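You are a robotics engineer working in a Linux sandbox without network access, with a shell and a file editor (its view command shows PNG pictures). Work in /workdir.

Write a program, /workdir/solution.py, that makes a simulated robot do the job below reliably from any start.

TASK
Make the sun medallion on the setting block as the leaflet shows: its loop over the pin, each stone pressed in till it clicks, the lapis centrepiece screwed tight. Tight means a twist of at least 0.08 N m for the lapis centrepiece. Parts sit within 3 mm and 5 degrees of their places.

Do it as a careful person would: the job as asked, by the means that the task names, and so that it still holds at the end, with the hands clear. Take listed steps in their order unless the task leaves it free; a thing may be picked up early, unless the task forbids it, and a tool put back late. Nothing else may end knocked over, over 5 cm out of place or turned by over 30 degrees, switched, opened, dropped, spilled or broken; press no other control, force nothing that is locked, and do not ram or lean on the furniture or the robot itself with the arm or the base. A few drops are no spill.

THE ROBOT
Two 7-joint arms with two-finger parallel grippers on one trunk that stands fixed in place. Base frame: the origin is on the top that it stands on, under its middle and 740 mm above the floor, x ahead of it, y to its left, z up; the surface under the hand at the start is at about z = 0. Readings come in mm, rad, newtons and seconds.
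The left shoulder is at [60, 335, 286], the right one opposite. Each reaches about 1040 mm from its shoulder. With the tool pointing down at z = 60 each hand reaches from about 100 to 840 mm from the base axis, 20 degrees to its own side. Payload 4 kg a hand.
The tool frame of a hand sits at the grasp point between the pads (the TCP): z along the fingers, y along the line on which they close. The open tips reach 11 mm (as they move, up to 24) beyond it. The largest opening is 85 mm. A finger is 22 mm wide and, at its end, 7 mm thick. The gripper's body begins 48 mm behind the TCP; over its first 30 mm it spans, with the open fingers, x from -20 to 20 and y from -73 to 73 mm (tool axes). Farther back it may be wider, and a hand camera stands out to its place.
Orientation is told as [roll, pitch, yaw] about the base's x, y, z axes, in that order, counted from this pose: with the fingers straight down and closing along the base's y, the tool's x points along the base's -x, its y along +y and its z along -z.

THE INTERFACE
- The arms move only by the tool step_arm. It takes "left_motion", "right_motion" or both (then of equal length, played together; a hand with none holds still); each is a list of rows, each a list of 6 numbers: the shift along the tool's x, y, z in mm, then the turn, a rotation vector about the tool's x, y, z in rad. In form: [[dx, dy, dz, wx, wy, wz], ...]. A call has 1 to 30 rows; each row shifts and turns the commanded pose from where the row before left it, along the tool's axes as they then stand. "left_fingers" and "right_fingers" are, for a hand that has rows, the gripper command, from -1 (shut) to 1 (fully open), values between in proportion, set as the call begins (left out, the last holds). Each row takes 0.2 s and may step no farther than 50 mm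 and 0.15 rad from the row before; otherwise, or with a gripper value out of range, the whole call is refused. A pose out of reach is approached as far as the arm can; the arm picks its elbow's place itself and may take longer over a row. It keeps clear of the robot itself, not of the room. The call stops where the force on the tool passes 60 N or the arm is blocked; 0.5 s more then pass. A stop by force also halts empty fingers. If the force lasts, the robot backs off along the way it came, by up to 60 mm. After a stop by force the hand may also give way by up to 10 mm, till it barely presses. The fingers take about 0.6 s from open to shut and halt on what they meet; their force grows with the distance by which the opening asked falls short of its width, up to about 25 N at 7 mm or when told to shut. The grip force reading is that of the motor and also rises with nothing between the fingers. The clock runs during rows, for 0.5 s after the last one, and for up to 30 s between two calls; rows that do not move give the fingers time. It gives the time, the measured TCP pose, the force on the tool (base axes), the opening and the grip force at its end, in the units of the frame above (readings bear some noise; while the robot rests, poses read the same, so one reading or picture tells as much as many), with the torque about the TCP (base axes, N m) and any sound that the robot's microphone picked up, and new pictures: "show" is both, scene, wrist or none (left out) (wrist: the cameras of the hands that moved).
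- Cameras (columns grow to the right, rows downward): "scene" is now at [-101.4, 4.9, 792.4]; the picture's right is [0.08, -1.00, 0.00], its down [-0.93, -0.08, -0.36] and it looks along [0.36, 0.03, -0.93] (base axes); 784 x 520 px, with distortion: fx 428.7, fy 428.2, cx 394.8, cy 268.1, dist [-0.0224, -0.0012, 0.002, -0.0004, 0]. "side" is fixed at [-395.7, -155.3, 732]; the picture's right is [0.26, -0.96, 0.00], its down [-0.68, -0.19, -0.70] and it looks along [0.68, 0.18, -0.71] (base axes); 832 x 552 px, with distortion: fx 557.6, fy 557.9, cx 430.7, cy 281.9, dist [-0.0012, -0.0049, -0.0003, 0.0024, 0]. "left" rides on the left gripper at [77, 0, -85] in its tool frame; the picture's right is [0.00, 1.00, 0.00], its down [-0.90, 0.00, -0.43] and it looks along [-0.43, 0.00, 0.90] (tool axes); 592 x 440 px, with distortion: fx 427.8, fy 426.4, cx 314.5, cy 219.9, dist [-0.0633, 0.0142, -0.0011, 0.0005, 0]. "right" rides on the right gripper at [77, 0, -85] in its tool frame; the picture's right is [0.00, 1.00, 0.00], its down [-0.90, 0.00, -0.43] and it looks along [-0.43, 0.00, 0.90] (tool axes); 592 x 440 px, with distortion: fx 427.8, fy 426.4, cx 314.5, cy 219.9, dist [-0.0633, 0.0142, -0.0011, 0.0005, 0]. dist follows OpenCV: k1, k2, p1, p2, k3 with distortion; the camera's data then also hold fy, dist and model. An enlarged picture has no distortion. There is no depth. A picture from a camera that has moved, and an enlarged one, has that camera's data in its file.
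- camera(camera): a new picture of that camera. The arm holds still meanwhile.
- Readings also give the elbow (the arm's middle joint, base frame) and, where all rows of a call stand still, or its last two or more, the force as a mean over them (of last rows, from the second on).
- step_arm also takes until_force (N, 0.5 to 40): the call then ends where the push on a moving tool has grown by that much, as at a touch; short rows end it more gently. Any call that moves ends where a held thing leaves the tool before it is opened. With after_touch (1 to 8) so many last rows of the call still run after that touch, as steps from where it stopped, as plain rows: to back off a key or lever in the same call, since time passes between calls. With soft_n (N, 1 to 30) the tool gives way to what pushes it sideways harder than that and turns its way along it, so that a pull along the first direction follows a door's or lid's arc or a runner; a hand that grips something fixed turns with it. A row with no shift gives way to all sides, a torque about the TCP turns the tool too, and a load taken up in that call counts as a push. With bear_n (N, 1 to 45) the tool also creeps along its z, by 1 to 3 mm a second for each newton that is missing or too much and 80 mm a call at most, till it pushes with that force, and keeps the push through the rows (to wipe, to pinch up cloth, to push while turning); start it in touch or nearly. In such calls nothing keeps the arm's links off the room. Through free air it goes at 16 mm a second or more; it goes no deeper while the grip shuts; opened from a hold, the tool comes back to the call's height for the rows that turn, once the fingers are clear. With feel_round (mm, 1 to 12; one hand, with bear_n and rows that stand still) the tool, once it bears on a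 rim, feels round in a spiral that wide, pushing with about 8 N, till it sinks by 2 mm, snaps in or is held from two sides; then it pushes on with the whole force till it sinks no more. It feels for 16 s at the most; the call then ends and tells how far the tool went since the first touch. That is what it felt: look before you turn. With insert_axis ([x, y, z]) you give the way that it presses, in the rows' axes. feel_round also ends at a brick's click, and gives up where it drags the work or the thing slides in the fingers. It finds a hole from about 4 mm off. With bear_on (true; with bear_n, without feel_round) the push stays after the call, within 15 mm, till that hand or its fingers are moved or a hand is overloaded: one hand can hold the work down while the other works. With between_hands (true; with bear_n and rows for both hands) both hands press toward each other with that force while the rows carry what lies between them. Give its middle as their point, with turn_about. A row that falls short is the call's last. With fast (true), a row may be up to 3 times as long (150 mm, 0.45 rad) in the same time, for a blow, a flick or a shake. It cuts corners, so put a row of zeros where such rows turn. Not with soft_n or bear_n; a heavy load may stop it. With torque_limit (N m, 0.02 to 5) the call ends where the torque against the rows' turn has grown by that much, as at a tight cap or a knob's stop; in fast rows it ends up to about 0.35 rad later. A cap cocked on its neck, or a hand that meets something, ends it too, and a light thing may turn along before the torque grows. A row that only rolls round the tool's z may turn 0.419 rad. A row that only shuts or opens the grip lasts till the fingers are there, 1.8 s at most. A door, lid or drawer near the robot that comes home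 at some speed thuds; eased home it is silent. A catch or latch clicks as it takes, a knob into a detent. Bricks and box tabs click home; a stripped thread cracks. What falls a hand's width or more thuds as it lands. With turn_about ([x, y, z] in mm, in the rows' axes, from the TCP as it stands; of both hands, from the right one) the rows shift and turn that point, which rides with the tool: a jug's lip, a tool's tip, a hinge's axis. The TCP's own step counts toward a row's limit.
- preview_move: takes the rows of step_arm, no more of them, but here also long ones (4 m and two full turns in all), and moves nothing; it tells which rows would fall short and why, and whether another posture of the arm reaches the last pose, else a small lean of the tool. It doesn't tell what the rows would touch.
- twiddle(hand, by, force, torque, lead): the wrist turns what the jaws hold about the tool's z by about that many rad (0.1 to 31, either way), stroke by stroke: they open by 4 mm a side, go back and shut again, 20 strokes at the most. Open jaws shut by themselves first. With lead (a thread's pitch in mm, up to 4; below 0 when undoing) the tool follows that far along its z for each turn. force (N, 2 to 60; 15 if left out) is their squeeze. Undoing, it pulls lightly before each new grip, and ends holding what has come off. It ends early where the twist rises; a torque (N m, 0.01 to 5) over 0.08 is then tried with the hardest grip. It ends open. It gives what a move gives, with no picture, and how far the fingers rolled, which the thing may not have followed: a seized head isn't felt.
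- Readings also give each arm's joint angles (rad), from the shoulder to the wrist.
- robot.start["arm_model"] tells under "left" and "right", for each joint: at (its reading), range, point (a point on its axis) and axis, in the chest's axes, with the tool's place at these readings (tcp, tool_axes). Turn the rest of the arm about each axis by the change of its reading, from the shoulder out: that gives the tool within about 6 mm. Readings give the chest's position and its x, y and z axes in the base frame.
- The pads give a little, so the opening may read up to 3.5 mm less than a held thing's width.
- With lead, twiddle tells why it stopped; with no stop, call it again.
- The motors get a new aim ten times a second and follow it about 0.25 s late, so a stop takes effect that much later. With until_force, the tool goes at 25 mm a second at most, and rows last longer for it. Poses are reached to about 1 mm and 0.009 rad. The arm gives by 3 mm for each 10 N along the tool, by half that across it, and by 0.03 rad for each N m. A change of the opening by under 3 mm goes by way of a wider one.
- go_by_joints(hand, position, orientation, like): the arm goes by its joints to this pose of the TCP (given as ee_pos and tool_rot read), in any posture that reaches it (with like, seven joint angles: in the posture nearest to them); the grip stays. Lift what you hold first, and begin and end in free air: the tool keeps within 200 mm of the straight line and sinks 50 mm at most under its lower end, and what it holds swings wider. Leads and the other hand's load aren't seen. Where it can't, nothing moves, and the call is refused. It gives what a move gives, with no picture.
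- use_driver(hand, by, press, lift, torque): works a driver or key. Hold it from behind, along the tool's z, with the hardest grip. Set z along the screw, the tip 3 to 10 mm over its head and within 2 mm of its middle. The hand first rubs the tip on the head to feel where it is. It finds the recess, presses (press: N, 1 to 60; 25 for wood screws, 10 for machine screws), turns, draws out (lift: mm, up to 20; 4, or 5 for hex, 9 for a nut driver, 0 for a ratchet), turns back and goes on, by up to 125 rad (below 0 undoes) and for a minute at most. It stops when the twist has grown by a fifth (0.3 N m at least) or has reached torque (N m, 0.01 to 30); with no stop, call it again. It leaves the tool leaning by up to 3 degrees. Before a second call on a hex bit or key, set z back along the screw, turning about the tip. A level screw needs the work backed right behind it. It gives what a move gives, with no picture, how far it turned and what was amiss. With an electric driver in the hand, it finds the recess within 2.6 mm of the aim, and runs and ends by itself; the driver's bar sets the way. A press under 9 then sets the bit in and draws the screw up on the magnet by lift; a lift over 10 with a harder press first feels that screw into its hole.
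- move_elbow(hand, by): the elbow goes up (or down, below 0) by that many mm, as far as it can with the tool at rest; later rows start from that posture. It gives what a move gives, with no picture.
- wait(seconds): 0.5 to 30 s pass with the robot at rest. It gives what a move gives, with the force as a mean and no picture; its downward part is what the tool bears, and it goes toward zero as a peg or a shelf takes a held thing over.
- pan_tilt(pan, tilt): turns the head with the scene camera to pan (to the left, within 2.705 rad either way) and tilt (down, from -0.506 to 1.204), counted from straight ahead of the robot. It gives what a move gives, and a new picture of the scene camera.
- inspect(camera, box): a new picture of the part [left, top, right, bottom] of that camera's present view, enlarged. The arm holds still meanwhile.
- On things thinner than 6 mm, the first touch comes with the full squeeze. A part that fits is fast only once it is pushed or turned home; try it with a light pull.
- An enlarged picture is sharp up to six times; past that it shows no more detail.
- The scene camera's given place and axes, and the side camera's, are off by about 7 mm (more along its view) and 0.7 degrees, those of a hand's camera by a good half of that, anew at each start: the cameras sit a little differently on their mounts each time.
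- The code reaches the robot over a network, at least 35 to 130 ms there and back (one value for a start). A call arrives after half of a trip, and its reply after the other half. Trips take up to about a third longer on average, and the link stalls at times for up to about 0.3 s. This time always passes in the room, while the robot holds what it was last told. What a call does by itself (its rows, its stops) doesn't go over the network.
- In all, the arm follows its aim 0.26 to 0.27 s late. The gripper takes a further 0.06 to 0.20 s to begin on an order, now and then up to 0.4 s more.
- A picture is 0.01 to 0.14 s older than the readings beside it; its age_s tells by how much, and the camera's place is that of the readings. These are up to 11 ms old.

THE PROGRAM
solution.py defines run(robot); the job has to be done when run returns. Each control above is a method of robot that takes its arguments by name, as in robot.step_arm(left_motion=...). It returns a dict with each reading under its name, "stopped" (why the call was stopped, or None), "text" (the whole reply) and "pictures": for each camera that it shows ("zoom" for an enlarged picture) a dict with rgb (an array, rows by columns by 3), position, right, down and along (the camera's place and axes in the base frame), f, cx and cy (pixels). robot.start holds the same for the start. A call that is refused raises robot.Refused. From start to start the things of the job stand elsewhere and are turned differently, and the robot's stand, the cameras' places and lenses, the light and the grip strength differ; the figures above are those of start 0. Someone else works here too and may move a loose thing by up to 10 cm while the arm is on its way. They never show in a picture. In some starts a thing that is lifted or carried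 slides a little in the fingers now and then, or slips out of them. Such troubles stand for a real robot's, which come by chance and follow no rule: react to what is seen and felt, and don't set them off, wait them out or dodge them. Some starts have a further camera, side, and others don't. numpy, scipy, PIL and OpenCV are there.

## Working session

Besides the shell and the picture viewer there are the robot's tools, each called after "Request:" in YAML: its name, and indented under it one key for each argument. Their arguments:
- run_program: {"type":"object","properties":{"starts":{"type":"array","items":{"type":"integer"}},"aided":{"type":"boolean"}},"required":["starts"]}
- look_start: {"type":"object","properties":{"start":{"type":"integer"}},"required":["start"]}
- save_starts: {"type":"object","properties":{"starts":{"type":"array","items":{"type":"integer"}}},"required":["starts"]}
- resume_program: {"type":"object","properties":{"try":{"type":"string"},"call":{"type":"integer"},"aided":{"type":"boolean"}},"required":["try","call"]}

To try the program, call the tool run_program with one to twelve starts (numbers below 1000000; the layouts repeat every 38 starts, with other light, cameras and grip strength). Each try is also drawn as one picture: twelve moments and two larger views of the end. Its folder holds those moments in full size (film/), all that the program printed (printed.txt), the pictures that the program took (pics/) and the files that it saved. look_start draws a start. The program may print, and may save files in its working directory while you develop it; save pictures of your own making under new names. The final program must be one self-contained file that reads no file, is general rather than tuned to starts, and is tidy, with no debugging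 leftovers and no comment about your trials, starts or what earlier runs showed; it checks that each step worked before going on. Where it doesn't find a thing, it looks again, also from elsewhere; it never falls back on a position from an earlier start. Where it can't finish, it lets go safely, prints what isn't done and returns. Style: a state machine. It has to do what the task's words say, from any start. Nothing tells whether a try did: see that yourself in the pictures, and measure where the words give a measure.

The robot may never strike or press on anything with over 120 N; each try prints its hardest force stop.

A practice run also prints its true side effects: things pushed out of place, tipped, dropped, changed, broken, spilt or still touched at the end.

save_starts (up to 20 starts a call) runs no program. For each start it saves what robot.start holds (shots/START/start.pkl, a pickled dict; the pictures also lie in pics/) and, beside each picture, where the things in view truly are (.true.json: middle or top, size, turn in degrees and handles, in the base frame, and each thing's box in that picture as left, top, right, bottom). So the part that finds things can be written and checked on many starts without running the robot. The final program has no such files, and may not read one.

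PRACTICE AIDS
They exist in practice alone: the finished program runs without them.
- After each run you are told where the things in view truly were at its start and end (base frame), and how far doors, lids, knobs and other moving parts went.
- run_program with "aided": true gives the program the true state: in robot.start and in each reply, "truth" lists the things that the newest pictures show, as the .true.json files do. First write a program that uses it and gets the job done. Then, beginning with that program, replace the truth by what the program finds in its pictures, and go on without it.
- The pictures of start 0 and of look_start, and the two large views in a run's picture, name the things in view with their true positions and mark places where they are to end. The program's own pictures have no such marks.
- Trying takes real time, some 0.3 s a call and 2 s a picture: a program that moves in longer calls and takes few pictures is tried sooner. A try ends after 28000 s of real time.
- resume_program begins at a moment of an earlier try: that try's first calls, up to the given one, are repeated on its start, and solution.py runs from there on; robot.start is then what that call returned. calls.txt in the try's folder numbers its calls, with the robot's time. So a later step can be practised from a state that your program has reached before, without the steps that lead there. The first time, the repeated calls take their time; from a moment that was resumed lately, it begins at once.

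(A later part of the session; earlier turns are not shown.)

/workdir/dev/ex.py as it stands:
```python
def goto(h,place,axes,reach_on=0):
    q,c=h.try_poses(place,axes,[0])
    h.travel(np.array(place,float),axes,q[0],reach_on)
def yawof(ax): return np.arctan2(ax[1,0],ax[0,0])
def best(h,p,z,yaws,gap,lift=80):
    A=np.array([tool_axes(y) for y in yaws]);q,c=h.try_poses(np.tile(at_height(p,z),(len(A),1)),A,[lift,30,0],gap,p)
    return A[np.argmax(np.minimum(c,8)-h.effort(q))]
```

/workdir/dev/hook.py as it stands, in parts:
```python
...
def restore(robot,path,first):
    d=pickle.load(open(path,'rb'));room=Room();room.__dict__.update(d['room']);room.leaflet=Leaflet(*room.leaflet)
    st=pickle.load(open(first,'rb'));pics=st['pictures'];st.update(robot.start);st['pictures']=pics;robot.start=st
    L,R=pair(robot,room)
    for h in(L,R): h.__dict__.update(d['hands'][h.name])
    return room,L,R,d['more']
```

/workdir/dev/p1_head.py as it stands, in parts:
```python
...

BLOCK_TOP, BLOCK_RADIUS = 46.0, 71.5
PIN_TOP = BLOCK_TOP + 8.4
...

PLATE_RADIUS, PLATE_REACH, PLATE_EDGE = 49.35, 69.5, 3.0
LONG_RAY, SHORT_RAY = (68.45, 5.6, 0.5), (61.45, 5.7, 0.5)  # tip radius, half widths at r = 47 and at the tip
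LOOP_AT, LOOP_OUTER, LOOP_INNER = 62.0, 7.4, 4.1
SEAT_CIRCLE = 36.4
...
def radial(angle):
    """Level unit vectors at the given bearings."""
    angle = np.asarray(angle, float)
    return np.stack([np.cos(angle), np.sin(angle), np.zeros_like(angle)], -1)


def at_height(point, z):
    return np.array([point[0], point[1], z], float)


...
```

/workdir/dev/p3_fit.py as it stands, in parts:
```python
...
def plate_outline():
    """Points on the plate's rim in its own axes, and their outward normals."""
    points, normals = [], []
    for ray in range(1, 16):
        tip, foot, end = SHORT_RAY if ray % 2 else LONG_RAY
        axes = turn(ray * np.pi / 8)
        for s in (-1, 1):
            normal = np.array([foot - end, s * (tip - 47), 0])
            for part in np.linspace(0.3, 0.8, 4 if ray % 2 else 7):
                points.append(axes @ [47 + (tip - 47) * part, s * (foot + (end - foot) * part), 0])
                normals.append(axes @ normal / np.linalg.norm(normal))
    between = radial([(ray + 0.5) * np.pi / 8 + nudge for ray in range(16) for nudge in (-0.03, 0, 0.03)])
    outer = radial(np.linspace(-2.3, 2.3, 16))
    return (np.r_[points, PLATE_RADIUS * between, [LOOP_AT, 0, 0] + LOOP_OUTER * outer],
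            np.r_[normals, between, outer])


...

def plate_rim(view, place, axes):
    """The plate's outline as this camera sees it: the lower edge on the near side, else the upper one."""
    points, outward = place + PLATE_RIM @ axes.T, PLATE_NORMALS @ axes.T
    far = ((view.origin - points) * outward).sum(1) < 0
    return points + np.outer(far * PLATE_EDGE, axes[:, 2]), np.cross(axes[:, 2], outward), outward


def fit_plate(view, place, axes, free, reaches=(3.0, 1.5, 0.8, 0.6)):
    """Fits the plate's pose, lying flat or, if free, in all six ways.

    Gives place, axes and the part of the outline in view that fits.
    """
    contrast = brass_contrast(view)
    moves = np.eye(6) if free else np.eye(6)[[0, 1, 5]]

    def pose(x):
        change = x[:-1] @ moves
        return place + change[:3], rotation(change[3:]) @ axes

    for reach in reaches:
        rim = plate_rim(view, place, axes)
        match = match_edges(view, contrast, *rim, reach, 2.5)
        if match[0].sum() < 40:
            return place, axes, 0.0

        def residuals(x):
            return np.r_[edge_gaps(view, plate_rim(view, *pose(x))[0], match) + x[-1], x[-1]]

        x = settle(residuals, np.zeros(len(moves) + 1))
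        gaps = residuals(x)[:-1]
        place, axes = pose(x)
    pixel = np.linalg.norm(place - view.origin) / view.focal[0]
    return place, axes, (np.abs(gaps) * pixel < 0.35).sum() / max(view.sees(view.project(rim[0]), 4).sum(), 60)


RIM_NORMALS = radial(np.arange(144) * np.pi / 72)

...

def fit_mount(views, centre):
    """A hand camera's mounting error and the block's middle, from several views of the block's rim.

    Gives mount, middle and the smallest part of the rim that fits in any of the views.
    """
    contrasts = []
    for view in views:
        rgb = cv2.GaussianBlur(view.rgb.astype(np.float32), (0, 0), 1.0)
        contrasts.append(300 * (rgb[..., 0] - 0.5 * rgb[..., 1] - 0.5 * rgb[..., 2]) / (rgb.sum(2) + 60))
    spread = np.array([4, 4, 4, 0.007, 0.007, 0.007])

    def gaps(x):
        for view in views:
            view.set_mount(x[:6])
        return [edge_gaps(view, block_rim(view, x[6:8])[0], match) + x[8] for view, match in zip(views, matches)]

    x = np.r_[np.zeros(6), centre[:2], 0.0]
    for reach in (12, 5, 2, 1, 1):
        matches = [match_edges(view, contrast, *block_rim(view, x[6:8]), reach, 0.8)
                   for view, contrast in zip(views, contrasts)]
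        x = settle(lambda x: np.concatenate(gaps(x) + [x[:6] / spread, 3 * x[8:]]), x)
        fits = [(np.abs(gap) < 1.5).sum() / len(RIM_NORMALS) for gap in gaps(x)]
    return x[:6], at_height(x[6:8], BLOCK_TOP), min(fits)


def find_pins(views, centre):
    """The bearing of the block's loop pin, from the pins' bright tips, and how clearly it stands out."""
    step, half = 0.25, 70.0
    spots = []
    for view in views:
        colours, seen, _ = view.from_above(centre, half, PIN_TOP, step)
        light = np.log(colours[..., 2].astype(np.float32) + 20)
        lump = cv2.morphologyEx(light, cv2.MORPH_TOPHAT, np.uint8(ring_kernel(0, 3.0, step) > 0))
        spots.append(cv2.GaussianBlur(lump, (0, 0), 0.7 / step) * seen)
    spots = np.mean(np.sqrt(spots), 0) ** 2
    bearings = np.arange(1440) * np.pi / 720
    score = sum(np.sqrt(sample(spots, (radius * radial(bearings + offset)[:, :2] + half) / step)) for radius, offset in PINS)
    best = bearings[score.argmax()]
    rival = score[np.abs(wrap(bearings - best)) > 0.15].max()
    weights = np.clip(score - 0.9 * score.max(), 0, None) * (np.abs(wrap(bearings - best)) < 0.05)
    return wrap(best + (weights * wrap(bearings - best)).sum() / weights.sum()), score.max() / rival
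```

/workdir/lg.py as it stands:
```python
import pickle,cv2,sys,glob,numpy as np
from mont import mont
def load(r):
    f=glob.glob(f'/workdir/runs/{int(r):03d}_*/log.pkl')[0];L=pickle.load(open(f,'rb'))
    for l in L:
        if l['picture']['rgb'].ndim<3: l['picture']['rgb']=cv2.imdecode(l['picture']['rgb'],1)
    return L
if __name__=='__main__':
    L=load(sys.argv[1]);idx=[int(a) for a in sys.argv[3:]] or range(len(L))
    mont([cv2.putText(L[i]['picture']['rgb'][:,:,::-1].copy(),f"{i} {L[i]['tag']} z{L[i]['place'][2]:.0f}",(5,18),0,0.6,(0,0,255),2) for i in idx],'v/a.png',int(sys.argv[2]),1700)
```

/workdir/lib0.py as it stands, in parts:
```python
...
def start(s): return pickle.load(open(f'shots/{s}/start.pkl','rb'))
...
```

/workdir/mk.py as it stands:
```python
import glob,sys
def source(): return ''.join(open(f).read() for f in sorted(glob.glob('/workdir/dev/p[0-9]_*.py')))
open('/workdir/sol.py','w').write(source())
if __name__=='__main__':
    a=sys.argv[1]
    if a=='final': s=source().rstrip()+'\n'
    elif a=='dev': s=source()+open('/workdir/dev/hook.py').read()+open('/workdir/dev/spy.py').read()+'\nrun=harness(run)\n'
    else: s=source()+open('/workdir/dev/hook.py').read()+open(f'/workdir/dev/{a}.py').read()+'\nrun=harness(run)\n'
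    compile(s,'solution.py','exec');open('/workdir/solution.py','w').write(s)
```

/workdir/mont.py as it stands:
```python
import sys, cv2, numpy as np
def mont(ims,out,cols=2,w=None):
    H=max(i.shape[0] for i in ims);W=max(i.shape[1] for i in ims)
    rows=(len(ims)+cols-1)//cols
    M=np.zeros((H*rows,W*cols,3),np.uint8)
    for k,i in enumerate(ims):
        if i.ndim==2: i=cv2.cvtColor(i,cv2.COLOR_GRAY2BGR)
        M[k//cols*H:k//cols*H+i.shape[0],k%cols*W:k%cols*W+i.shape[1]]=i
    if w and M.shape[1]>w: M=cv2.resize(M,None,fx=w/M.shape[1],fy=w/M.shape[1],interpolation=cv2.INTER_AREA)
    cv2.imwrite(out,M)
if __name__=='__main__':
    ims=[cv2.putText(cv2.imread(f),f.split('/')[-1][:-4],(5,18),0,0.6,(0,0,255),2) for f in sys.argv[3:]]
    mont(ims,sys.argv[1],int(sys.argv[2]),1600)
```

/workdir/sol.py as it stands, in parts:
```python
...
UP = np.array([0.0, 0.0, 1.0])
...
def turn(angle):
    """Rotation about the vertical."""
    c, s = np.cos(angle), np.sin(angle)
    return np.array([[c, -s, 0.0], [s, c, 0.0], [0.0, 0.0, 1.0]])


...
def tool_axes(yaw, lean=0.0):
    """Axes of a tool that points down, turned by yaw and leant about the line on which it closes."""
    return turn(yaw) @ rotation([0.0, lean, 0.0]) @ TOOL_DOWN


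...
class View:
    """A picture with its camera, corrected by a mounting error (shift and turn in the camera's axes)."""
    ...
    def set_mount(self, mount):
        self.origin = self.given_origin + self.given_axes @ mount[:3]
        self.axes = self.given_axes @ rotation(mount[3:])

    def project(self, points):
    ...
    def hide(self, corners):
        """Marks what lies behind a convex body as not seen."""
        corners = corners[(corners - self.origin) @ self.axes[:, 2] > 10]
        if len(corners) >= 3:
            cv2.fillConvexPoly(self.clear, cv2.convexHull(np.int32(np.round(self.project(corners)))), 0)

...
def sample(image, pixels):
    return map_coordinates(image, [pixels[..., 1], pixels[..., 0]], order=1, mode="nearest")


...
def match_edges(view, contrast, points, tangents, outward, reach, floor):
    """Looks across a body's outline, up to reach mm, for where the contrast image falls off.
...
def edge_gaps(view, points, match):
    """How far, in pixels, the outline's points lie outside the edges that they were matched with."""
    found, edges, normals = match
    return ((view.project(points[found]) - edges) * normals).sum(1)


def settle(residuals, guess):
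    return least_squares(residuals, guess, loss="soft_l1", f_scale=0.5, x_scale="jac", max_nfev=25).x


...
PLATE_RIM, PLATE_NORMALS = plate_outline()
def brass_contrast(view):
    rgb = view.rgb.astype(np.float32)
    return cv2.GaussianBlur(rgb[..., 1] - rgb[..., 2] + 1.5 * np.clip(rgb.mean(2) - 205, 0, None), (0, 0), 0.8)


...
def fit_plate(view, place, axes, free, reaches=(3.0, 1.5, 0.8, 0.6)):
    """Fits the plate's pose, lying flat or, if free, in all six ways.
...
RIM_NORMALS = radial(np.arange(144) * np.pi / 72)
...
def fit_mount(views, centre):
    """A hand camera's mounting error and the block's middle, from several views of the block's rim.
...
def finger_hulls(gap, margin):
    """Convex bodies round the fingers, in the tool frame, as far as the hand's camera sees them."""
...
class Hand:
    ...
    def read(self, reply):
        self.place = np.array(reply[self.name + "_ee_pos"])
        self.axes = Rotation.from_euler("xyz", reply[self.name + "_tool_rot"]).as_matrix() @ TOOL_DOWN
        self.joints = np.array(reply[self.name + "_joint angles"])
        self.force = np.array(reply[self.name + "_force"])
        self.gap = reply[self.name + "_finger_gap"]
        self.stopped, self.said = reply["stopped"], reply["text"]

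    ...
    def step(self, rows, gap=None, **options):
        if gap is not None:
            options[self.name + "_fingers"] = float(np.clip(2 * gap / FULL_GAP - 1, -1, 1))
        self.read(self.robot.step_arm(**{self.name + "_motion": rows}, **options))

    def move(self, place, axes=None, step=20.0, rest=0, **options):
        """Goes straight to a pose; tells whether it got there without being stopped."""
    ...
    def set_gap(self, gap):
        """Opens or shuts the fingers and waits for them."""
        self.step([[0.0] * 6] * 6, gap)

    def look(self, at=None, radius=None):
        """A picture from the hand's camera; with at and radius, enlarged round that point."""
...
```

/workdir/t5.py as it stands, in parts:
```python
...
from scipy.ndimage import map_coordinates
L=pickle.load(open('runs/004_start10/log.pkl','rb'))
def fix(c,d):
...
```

```bash
cd /workdir; cat > t13.py <<'EOF'
import mk,sol
from sol import *
from lg import load
from mont import mont
np.set_printoptions(precision=3,suppress=True,linewidth=200)
A=load(6)
vs=[View(l['picture']) for l in A[:4]]
for v,l in zip(vs,A):
    for h in finger_hulls(85,6): v.hide(l['place']+h@l['axes'].T)
for R in (71,71.5,72,72.5):
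    sol.BLOCK_RADIUS=R
    m,c,q=fit_mount(vs,np.array([435,65,46.]));print(R,m,c,q)
    for l,z in ((A[4],0),(load(7)[0],0),(load(7)[8],46)):
        v=View(l['picture'],m)
        for h in finger_hulls(l['gap'],1): v.hide(l['place']+h@l['axes'].T)
        p0,b=(np.array([415.8,298.5,0]),1.531) if z==0 else (np.array([435.3,65.7,46]),0)
        p,ax,q=fit_plate(v,p0,turn(b),True);print('    ',p,np.degrees(Rotation.from_matrix(ax).as_euler('xyz')),q)
B=load(8);C=load(11)
mont([cv2.resize(l['picture']['rgb'][:,:,::-1],None,fx=1,fy=1) for l in (B[10],B[11],B[12],B[14],B[20],B[21],B[22],B[24],C[1])],'v/a.png',3)
EOF
python3 t13.py
```

```text
71 [ 0.528  1.581 -1.553 -0.002 -0.005  0.005] [435.141  65.296  46.   ] 0.875
     [415.793 297.56    2.749] [-0.021  0.238 87.755] 0.9601769911504425
     [416.236 298.26    2.267] [ 0.033 -0.064 87.816] 0.7724137931034483
     [435.28   65.757  48.307] [ 0.2   0.01 -0.14] 0.8362573099415205
71.5 [ 0.508  1.447 -2.049 -0.002 -0.005  0.005] [435.091  65.279  46.   ] 0.875
     [415.787 297.293   3.165] [-0.003  0.219 87.732] 0.9601769911504425
     [416.232 298.553   2.68 ] [ 0.015 -0.043 87.791] 0.7724137931034483
     [435.561  65.763  48.723] [ 0.183  0.03  -0.164] 0.8362573099415205
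72 [ 0.483  1.309 -2.574 -0.003 -0.005  0.006] [435.042  65.259  46.   ] 0.875
     [415.783 297.012   3.606] [ 0.017  0.198 87.708] 0.9601769911504425
     [416.226 298.873   3.132] [ 0.022 -0.029 87.762] 0.773972602739726
     [435.86   65.772  49.17 ] [ 0.159  0.047 -0.187] 0.8313953488372093
72.5 [ 0.467  1.166 -3.053 -0.003 -0.005  0.006] [434.998  65.236  46.   ] 0.875
     [415.777 296.745   4.003] [ 0.03   0.178 87.692] 0.9601769911504425
     [416.228 299.168   3.53 ] [ 0.009 -0.008 87.746] 0.7793103448275862
     [436.147  65.779  49.577] [ 0.151  0.055 -0.207] 0.8304093567251462
```

View /workdir/v/a.png

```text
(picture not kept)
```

```bash
cd /workdir; cat > t14.py <<'EOF'
import mk,sol,pickle
from sol import *
from lg import load
np.set_printoptions(precision=3,suppress=True,linewidth=200)
A=load(6);B=load(7)
def mkv(l,m=6):
    v=View(l['picture'])
    for h in finger_hulls(l['gap'],m): v.hide(l['place']+h@l['axes'].T)
    return v
bv=[mkv(l) for l in A[:4]]
old=pickle.load(open('runs/004_start10/log.pkl','rb'))
def oldv(o): return mkv(dict(picture=o['pic'],gap=85,place=o['cmd'][0],axes=o['cmd'][1]),3)
pv=[mkv(l,3) for l in A[4:7]+B[:1]]+[oldv(o) for o in old[2:9]]
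cb=[]
for view in bv:
    rgb = cv2.GaussianBlur(view.rgb.astype(np.float32), (0, 0), 1.0)
    cb.append(300 * (rgb[..., 0] - 0.5 * rgb[..., 1] - 0.5 * rgb[..., 2]) / (rgb.sum(2) + 60))
cp=[brass_contrast(v) for v in pv]
# x: mount6, block xy, R, drop, plate xy yaw, scale, edge, biasb, biasp, ray edge
x=np.array([.5,1,-1,-.002,-.005,.005,435.1,65.3,71.5,4.8,415.8,298.5,1.531,1,3,0,0])
def brim(v,x):
    P=np.r_[x[6:8],46]+x[8]*RIM_NORMALS;near=((v.origin-P)*RIM_NORMALS).sum(1)>0
    return P-np.outer(near*x[9],UP),np.cross(UP,RIM_NORMALS),RIM_NORMALS
def prim(v,x):
    ax=turn(x[12]);P=np.r_[x[10:12],3]+x[13]*PLATE_RIM@ax.T;o=PLATE_NORMALS@ax.T;near=((v.origin-P)*o).sum(1)>0
    return P-np.outer(near*x[14],UP),np.cross(UP,o),o
def res(x):
    for v in bv+pv: v.set_mount(x[:6])
    return [edge_gaps(v,brim(v,x)[0],m)+x[15] for v,m in zip(bv,mb)]+[edge_gaps(v,prim(v,x)[0],m)+x[16] for v,m in zip(pv,mp)]
for reach in(3,1.5,1,.7):
    for v in bv+pv: v.set_mount(x[:6])
    mb=[match_edges(v,c,*brim(v,x),reach+.5,.8) for v,c in zip(bv,cb)];mp=[match_edges(v,c,*prim(v,x),reach,2.5) for v,c in zip(pv,cp)]
    x=settle(lambda x:np.concatenate(res(x)),x);print(x,[round(float(np.median(np.abs(r))),2) for r in res(x)])
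# residual by outline point
R=np.full((len(pv),len(PLATE_RIM)),np.nan)
for i,(r,m) in enumerate(zip(res(x)[4:],mp)): R[i,m[0]]=r*np.linalg.norm(np.r_[x[10:12],0]-pv[i].origin)/pv[i].focal[0]
r=np.hypot(*PLATE_RIM[:,:2].T);M=np.nanmedian(R,0)
for lo,hi in((49,50),(50,55),(55,59),(59,66)):
    k=(r>lo)&(r<hi);k[-16:]=False;print(lo,hi,np.nanmedian(M[k]).round(2))
print(M[-16:].round(1));np.save('x14.npy',x)
EOF
python3 t14.py
```

```text
[  0.138   1.448  -1.218  -0.001  -0.004   0.004 435.183  65.309  71.997   9.328 415.832 297.97    1.533   1.004   0.692  -1.504   0.211] [0.3, 0.34, 0.23, 0.37, 0.27, 0.32, 0.39, 0.4, 0.52, 0.22, 0.51, 0.29, 0.34, 0.29, 0.63]
[  0.134   1.441  -1.233  -0.001  -0.004   0.004 435.184  65.306  71.986   9.259 415.831 297.97    1.533   1.005   0.714  -1.468   0.181] [0.28, 0.35, 0.23, 0.37, 0.27, 0.33, 0.39, 0.39, 0.52, 0.21, 0.51, 0.26, 0.33, 0.29, 0.62]
[  0.126   1.438  -1.241  -0.001  -0.004   0.004 435.187  65.304  71.981   9.243 415.832 297.969   1.533   1.005   0.707  -1.454   0.179] [0.28, 0.34, 0.23, 0.37, 0.27, 0.33, 0.4, 0.39, 0.5, 0.21, 0.52, 0.26, 0.33, 0.29, 0.62]
[  0.124   1.444  -1.233  -0.001  -0.004   0.004 435.19   65.303  71.973   9.267 415.833 297.969   1.533   1.005   0.709  -1.447   0.181] [0.27, 0.34, 0.23, 0.37, 0.27, 0.31, 0.38, 0.37, 0.51, 0.21, 0.5, 0.26, 0.34, 0.3, 0.63]
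49 50 -0.06
50 55 0.02
55 59 0.0
59 66 0.01
[-0.3 -0.2 -0.   0.1  0.1  0.1  0.3  0.3  0.3  0.3  0.3  0.1  0.1  0.  -0.1 -0.2]
```

```bash
cd /workdir; python3 - <<'EOF'
s=open('t14.py').read()
s=s.replace("1,3,0,0])","1,3,0,0,3,62,7.4,49.35,3,3])")
s=s.replace("""ax=turn(x[12]);P=np.r_[x[10:12],3]+x[13]*PLATE_RIM@ax.T;o=PLATE_NORMALS@ax.T;near=((v.origin-P)*o).sum(1)>0
    return P-np.outer(near*x[14],UP),np.cross(UP,o),o""",
"""ax=turn(x[12]);Q=x[13]*PLATE_RIM;Q[-16:]=[x[18],0,0]+x[19]*PLATE_NORMALS[-16:];Q[-64:-16]=x[20]*PLATE_NORMALS[-64:-16]
    P=np.r_[x[10:12],0]+Q@ax.T;o=PLATE_NORMALS@ax.T;near=((v.origin-P)*o).sum(1)>0
    P[:,2]=np.where(near,x[17]-x[14],x[17]);P[-64:-16,2]=np.where(near,x[21]-x[22],x[21])[-64:-16]
    return P,np.cross(UP,o),o""")
s=s.replace("print(x,[round(float(np.median(np.abs(r))),2) for r in res(x)])","pass")
s=s.replace("# residual by","print(x[:3],x[3:6]*1e3,x[6:],[round(float(np.median(np.abs(r))),2) for r in res(x)])\n#")
open('t15.py','w').write(s)
EOF
python3 t15.py; python3 - <<'EOF'
import cv2,sys
sys.path.insert(0,'/workdir')
from lg import load
from mont import mont
A=load(6);B=load(8)
ims=[cv2.resize(A[0]['picture']['rgb'][20:220,150:450,::-1],None,fx=2.6,fy=2.6,interpolation=cv2.INTER_CUBIC),cv2.resize(A[2]['picture']['rgb'][20:220,150:450,::-1],None,fx=2.6,fy=2.6,interpolation=cv2.INTER_CUBIC),
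 cv2.resize(B[0]['picture']['rgb'][:300,:450,::-1],None,fx=1.73,fy=1.73,interpolation=cv2.INTER_CUBIC),cv2.resize(load(9)[1]['picture']['rgb'][:300,:450,::-1],None,fx=1.73,fy=1.73,interpolation=cv2.INTER_CUBIC)]
mont(ims,'/workdir/v/a.png',2)
EOF
```

```text
[ 0.151  1.37  -1.241] [-0.806 -4.095  4.041] [435.189  65.302  72.04    9.459 415.832 297.974   1.533   0.998   0.611  -1.577   0.637   2.844  61.964   7.29   49.532   2.891   0.492] [0.29, 0.35, 0.25, 0.36, 0.28, 0.28, 0.38, 0.39, 0.48, 0.23, 0.47, 0.19, 0.3, 0.3, 0.59]
49 50 0.0
50 55 0.01
55 59 -0.0
59 66 0.01
[-0.  -0.  -0.  -0.  -0.  -0.1 -0.  -0.1 -0.1 -0.  -0.   0.   0.   0.   0.1  0.1]
```

View /workdir/v/a.png

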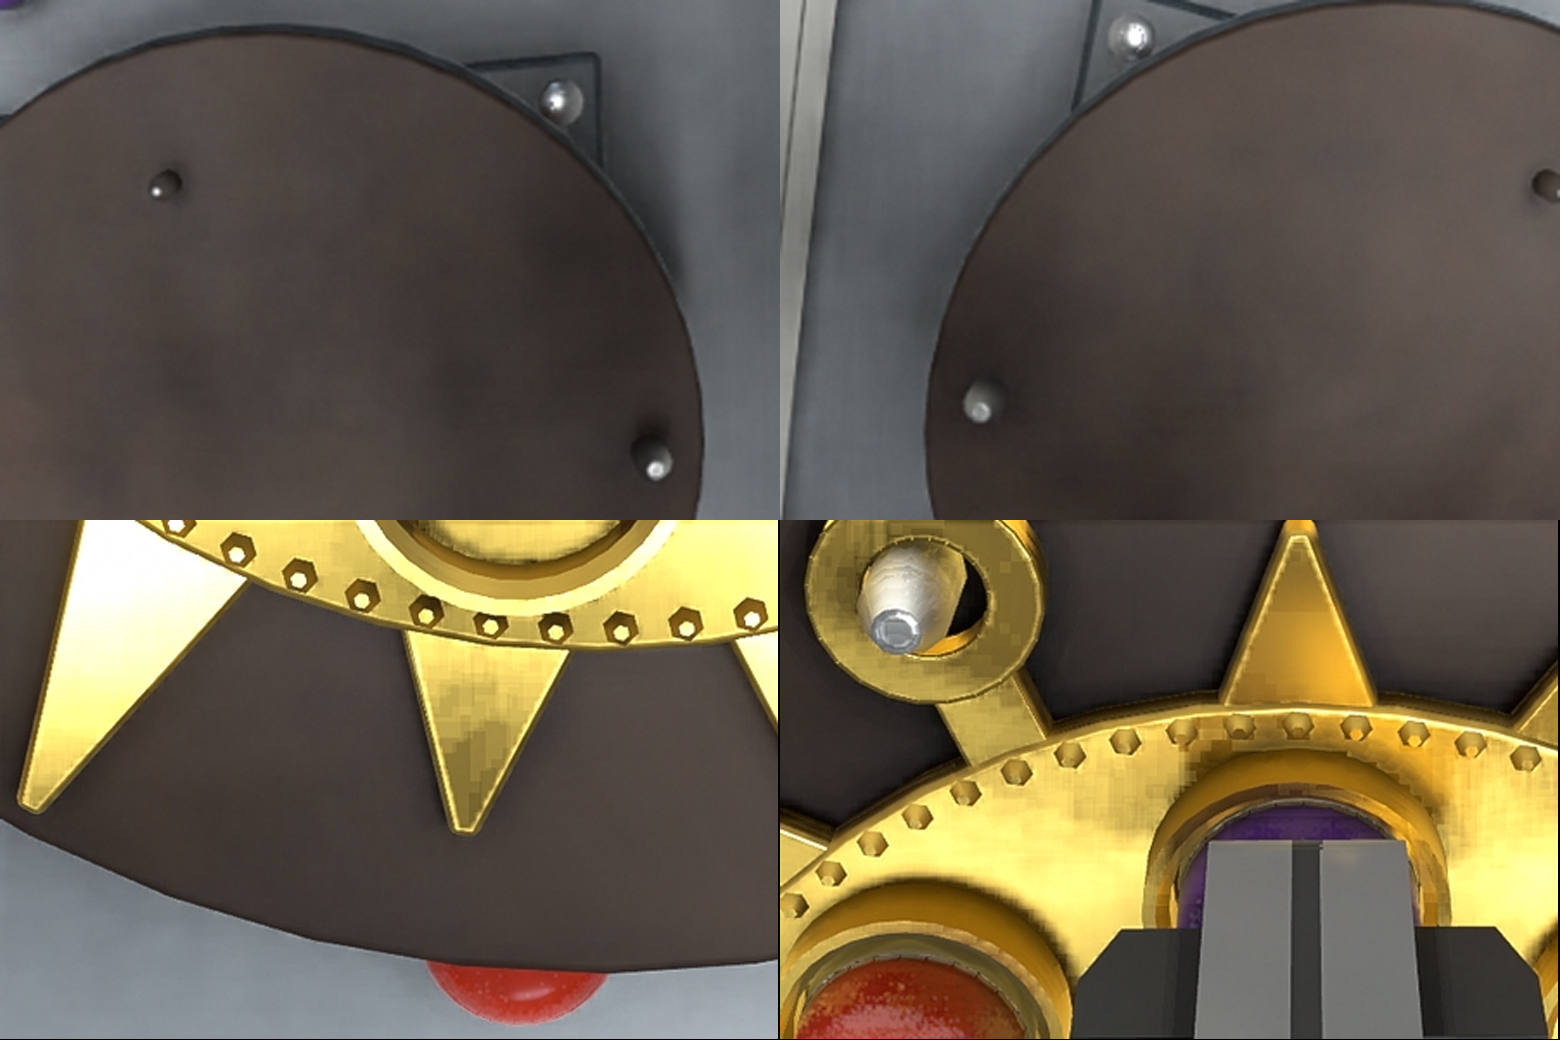

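```bash
cd /workdir; python3 - <<'EOF'
import re
s=open('dev/p1_head.py').read()
s=s.replace("46.0, 71.5","46.0, 71.8").replace("49.35, 69.5, 3.0","49.5, 69.5, 2.6").replace("62.0, 7.4, 4.1","62.0, 7.3, 4.1")
open('dev/p1_head.py','w').write(s)
s=open('dev/p3_fit.py').read()
a=s.index('def plate_rim');b=s.index('def fit_plate')
s=s[:a]+s[b:]
s=s.replace("""    return (np.r_[points, PLATE_RADIUS * between, [LOOP_AT, 0, 0] + LOOP_OUTER * outer],
""","""    return (np.r_[points, PLATE_RADIUS * between, [LOOP_AT, 0, 0] + LOOP_OUTER * outer] + PLATE_EDGE * UP,
""")
s=s.replace("""        rim = plate_rim(view, place, axes)
        match = match_edges(view, contrast, *rim, reach, 2.5)""","""        rim, outward = place + PLATE_RIM @ axes.T, PLATE_NORMALS @ axes.T
        match = match_edges(view, contrast, rim, np.cross(axes[:, 2], outward), outward, reach, 2.5)""")
s=s.replace("""            return np.r_[edge_gaps(view, plate_rim(view, *pose(x))[0], match) + x[-1], x[-1]]""","""            moved, turned = pose(x)
            return np.r_[edge_gaps(view, moved + PLATE_RIM @ turned.T, match) + x[-1], x[-1]]""")
s=s.replace("view.project(rim[0])","view.project(rim)")
a=s.index('RIM_NORMALS = radial');b=s.index('def find_pins')
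s=s[:a]+'''def fit_mount(views, centre):
    """A hand camera's mounting error and the block's middle, from several views of the block's rim.

    Gives mount, middle and the smallest part of the rim that fits in any of the views.
    """
    contrasts = [cv2.GaussianBlur(view.rgb[..., 0].astype(np.float32) - view.rgb[..., 2], (0, 0), 1.0) for view in views]
    ring = radial(np.arange(144) * np.pi / 72)
    # On the side toward the camera the block's flank blurs the rim.
    arcs = [ring[ring @ (view.origin - centre) < BLOCK_RADIUS - 8] for view in views]
    spread = np.array([4, 4, 4, 0.007, 0.007, 0.007])

    def rims(x):
        for view in views:
            view.set_mount(x[:6])
        return [at_height(x[6:8], BLOCK_TOP) + BLOCK_RADIUS * arc for arc in arcs]

    def gaps(x):
        return [edge_gaps(view, rim, match) + x[8] for view, rim, match in zip(views, rims(x), matches)]

    x = np.r_[np.zeros(6), centre[:2], 0.0]
    for reach in (12, 5, 2, 1, 1):
        matches = [match_edges(view, contrast, rim, np.cross(UP, arc), arc, reach, 1.0)
                   for view, contrast, rim, arc in zip(views, contrasts, rims(x), arcs)]
        x = settle(lambda x: np.concatenate(gaps(x) + [x[:6] / spread, 3 * x[8:]]), x)
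    fits = [(np.abs(gap) < 1.5).sum() / len(arc) for gap, arc in zip(gaps(x), arcs)]
    return x[:6], at_height(x[6:8], BLOCK_TOP), min(fits)


'''+s[b:]
open('dev/p3_fit.py','w').write(s)
EOF
sed -i 's/^B=load(8);C.*//; s/^mont.*//; s/(71,71.5,72,72.5)/(71.2,71.5,71.8,72.1)/' t13.py; python3 t13.py
```

```text
71.2 [ 0.348  1.084 -1.316 -0.003 -0.004  0.004] [435.155  65.321  46.   ] 0.8421052631578947
     [415.823 297.961   0.416] [-0.032 -0.254 87.824] 0.9557522123893806
     [416.184 298.008   0.271] [ 0.103  0.005 87.863] 0.8954248366013072
     [435.055  65.791  46.389] [ 0.178  0.294 -0.049] 0.9415204678362573
71.5 [ 0.383  1.106 -1.597 -0.003 -0.005  0.004] [435.126  65.29   46.   ] 0.8421052631578947
     [415.811 297.81    0.659] [-0.037 -0.239 87.817] 0.9557522123893806
     [416.209 298.137   0.514] [ 0.108 -0.01  87.857] 0.8954248366013072
     [435.196  65.776  46.632] [ 0.182  0.279 -0.056] 0.9415204678362573
71.8 [ 0.425  1.075 -1.98  -0.003 -0.005  0.004] [435.089  65.256  46.   ] 0.8421052631578947
     [415.799 297.625   0.995] [-0.041 -0.242 87.805] 0.9557522123893806
     [416.235 298.323   0.851] [ 0.111 -0.007 87.844] 0.8954248366013072
     [435.382  65.761  46.968] [ 0.185  0.282 -0.068] 0.9415204678362573
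72.1 [ 0.451  1.055 -2.303 -0.003 -0.005  0.004] [435.057  65.225  46.   ] 0.8421052631578947
     [415.789 297.452   1.271] [-0.043 -0.238 87.798] 0.9557522123893806
     [416.256 298.488   1.128] [ 0.113 -0.011 87.837] 0.8954248366013072
     [435.552  65.749  47.245] [ 0.187  0.278 -0.075] 0.9415204678362573
```

```bash
cd /workdir; sed -i 's/46.0, 71.8/46.0, 71.1/' dev/p1_head.py; cat > t16.py <<'EOF'
import mk,sol
from sol import *
from lg import load
from mont import mont
from scipy.optimize import minimize
np.set_printoptions(precision=2,suppress=True,linewidth=200)
m=np.array([0.34,1.08,-1.22,-0.003,-0.004,0.004])
A=load(6);vs=[View(l['picture']) for l in A[:4]]
for v,l in zip(vs,A):
    for h in finger_hulls(85,6): v.hide(l['place']+h@l['axes'].T)
m=fit_mount(vs,np.array([435,65,46.]))[0]
def outline(view,prof,foot):
    rb,hb,rd,hc,H=prof;ring=radial(np.arange(48)*np.pi/24)
    a=np.linspace(0,np.pi/2,12)
    rings=[(rb,0),(rb,hb)]+list(zip(rd*np.cos(a),hc+(H-hc)*np.sin(a)))
    px=view.project(np.concatenate([foot+r*ring+z*UP for r,z in rings]))
    hull=cv2.convexHull(np.float32(px))[:,0];hull=np.r_[hull,hull[:1]]
    d=np.r_[0,np.cumsum(np.linalg.norm(np.diff(hull,axis=0),axis=1))];t=np.linspace(0,d[-1],80,endpoint=False)
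    P=np.c_[np.interp(t,d,hull[:,0]),np.interp(t,d,hull[:,1])];T=np.roll(P,-1,0)-np.roll(P,1,0)
    b=np.arctan2(*(view.origin-foot)[1::-1])+np.linspace(-1,1,24)
    Q=view.project(foot+rd*radial(b)+hb*UP);T=np.r_[T,np.gradient(Q,axis=0)]
    return np.r_[P,Q],T[:,::-1]*[1,-1]/np.linalg.norm(T,axis=1,keepdims=True)
def grads(v,s):
    g=cv2.GaussianBlur(v.rgb.astype(np.float32),(0,0),s);return np.gradient(g,axis=1),np.gradient(g,axis=0)
def score(v,G,prof,foot):
    P,N=outline(v,prof,foot)
    e=np.sqrt(sum((sample(G[0][...,c],P)*N[:,0]+sample(G[1][...,c],P)*N[:,1])**2 for c in range(3)));return np.sqrt(e).mean()
ims=[]
for L,idx,foot,prof in((load(8),(20,21,22),[399,-35],[8,3.8,7.9,7,15]),(load(11),(0,1,2),[319,34],[14,8,13.3,9,20])):
    V=[View(L[i]['picture'],m) for i in idx];x=np.r_[prof,foot]
    for s in(4,2,1.3):
        G=[grads(v,s) for v in V]
        x=minimize(lambda x:-sum(score(v,g,x[:5],np.r_[x[5:],0]) for v,g in zip(V,G)),x,method='Nelder-Mead',options=dict(initial_simplex=x+np.r_[np.zeros((1,7)),np.eye(7)*.15*s],maxfev=900)).x;print(x)
    for v in V:
        im=v.rgb[:,:,::-1].copy()
        for p in outline(v,x[:5],np.r_[x[5:],0])[0]: cv2.circle(im,tuple(np.int32(p.round())),1,(0,0,255),-1)
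        ims.append(im[40:420,100:500])
mont(ims,'v/a.png',3)
EOF
python3 t16.py
```

```text
[  8.     3.     7.77   7.49  15.26 399.64 -33.6 ]
[  8.07   3.23   7.84   7.53  15.11 399.55 -33.65]
[  8.1    3.37   7.87   7.55  15.06 399.51 -33.66]
[ 13.25   7.97  13.99   9.26  21.14 318.81  33.5 ]
[ 13.53   4.97  13.9    9.29  21.74 318.71  34.02]
[ 13.82   3.74  13.88   8.77  21.85 318.62  34.48]
```

View /workdir/v/a.png

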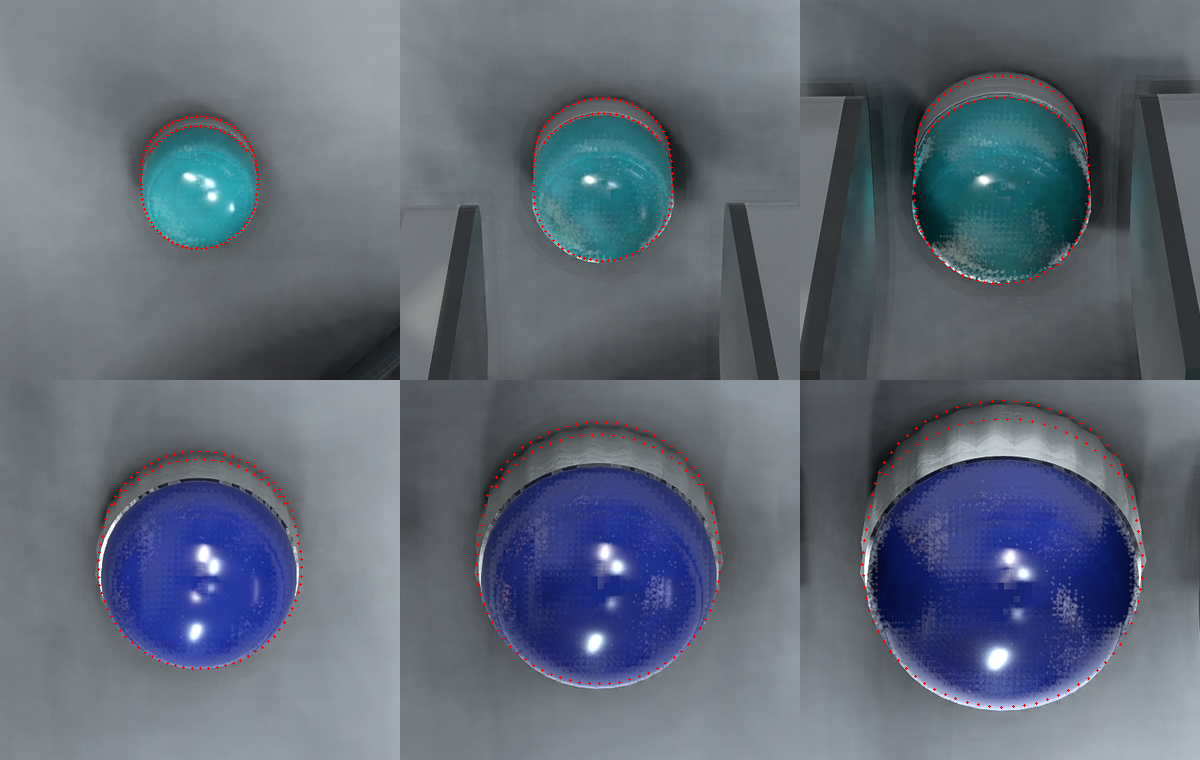

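```bash
cd /workdir; cat dev/ex.py > dev/e10.py; cat >> dev/e10.py <<'EOF'
def run(robot):
    room,L,R,_=restore(robot,'/workdir/runs/008_start10/s3.pkl','/workdir/shots/10/start.pkl');CALLS[0]=154
    L.set_gap(50)
    for P,r in(((319,34),24),((241,-59),18),((370,-80),18)):
        P=at_height(P,0);head=np.arctan2(*(P-L.arm.shoulder)[1::-1])
        goto(L,at_height(P,110),tool_axes(head+np.pi-2.2));L.look(P+7*UP,30)
        L.move(at_height(P,45),step=20,rest=1);L.look(P+7*UP,r)
        for i in range(3):
            L.step([[0,0,0,0,0,-0.37]]*4+[[0.]*6]);L.look(P+7*UP,r)
        L.aim,L.aim_axes=L.place,L.axes;L.move(at_height(P,110));L.look()
EOF
python3 mk.py e10
```

```text
(no output)
```

Request:
resume_program:
  try: "008_start10"
  call: 154

```text
start 10: the program ran to its end; ended at 266 s after 39 calls; force stops 0; side effects: none; picture: runs/013_start10/film.png
truly, at the start (base frame, mm): brass sun plate middle [416.0, 298.0, 10.0], turned -2.0 degrees; carnelian stone middle [356.0, 92.0, 7.0], turned 18.0 degrees; carnelian stone middle [442.0, -254.0, 7.0], turned -1.0 degrees; howlite stone middle [390.0, -268.0, 7.0], turned 66.0 degrees; howlite stone middle [370.0, -80.0, 7.0], turned 18.0 degrees; turquoise stone middle [399.0, -35.0, 7.0], turned -89.0 degrees; turquoise stone middle [453.0, -99.0, 7.0], turned -144.0 degrees; amethyst stone middle [241.0, -59.0, 7.0], turned 2.0 degrees; amethyst stone middle [391.0, 153.0, 7.0], turned 129.0 degrees; lapis centrepiece middle [319.0, 34.0, 10.0], turned -122.0 degrees; leaflet middle [636.0, 65.0, 133.0], turned -90.0 degrees
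truly, at the end (base frame, mm): brass sun plate middle [434.0, 65.0, 56.0], turned -91.0 degrees; carnelian stone middle [468.0, 79.0, 56.0], turned -34.0 degrees; carnelian stone middle [442.0, -254.0, 7.0], turned -1.0 degrees; howlite stone middle [390.0, -268.0, 7.0], turned 66.0 degrees; howlite stone middle [370.0, -80.0, 7.0], turned 18.0 degrees; turquoise stone middle [449.0, 99.0, 58.0], turned 25.0 degrees; turquoise stone middle [453.0, -99.0, 7.0], turned -144.0 degrees; amethyst stone middle [241.0, -59.0, 7.0], turned 2.0 degrees; amethyst stone middle [468.0, 51.0, 56.0], turned 77.0 degrees; lapis centrepiece middle [319.0, 34.0, 10.0], turned -122.0 degrees; leaflet middle [636.0, 65.0, 133.0], turned -90.0 degrees
calls 193 pics 18 sim 266.4 real 35 cpu 1
```

```bash
cd /workdir; python3 - <<'EOF'
s=open('t16.py').read()
a=s.index('for L,idx');b=s.index("    V=[")
s=s[:a]+"for L,idx,foot,prof in((load(13),(0,1,2,3,4),[319,34],[14,10.5,13.3,11,20]),(load(13),(6,7,8,9,10),[241,-59],[8,4.2,7.9,7.5,15]),(load(13),(12,13,14,15,16),[370,-80],[8,4.2,7.9,7.5,15])):\n"+s[b:]
s=s.replace("for s in(4,2,1.3)","for s in(2.5,1.5,1.2)").replace("'v/a.png',3","'v/a.png',5,1700")
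open('t16.py','w').write(s)
EOF
python3 t16.py
```

```text
[ 12.9    9.82  13.09  11.36  19.48 319.2   34.59]
[ 12.98   9.83  13.08  11.96  17.97 319.26  34.6 ]
[ 12.97   9.84  13.08  12.01  18.08 319.27  34.59]
[  7.68   3.83   8.13   7.73  16.3  240.75 -59.06]
[  7.74   3.94   8.04   7.64  16.51 240.77 -59.06]
[  7.75   3.94   7.98   7.7   16.68 240.78 -59.01]
[  7.12   1.97   7.94   9.53  16.86 369.96 -80.02]
[  7.15   1.91   8.     9.46  16.75 369.91 -80.03]
[  7.15   1.85   8.02   9.53  16.66 369.88 -80.02]
```

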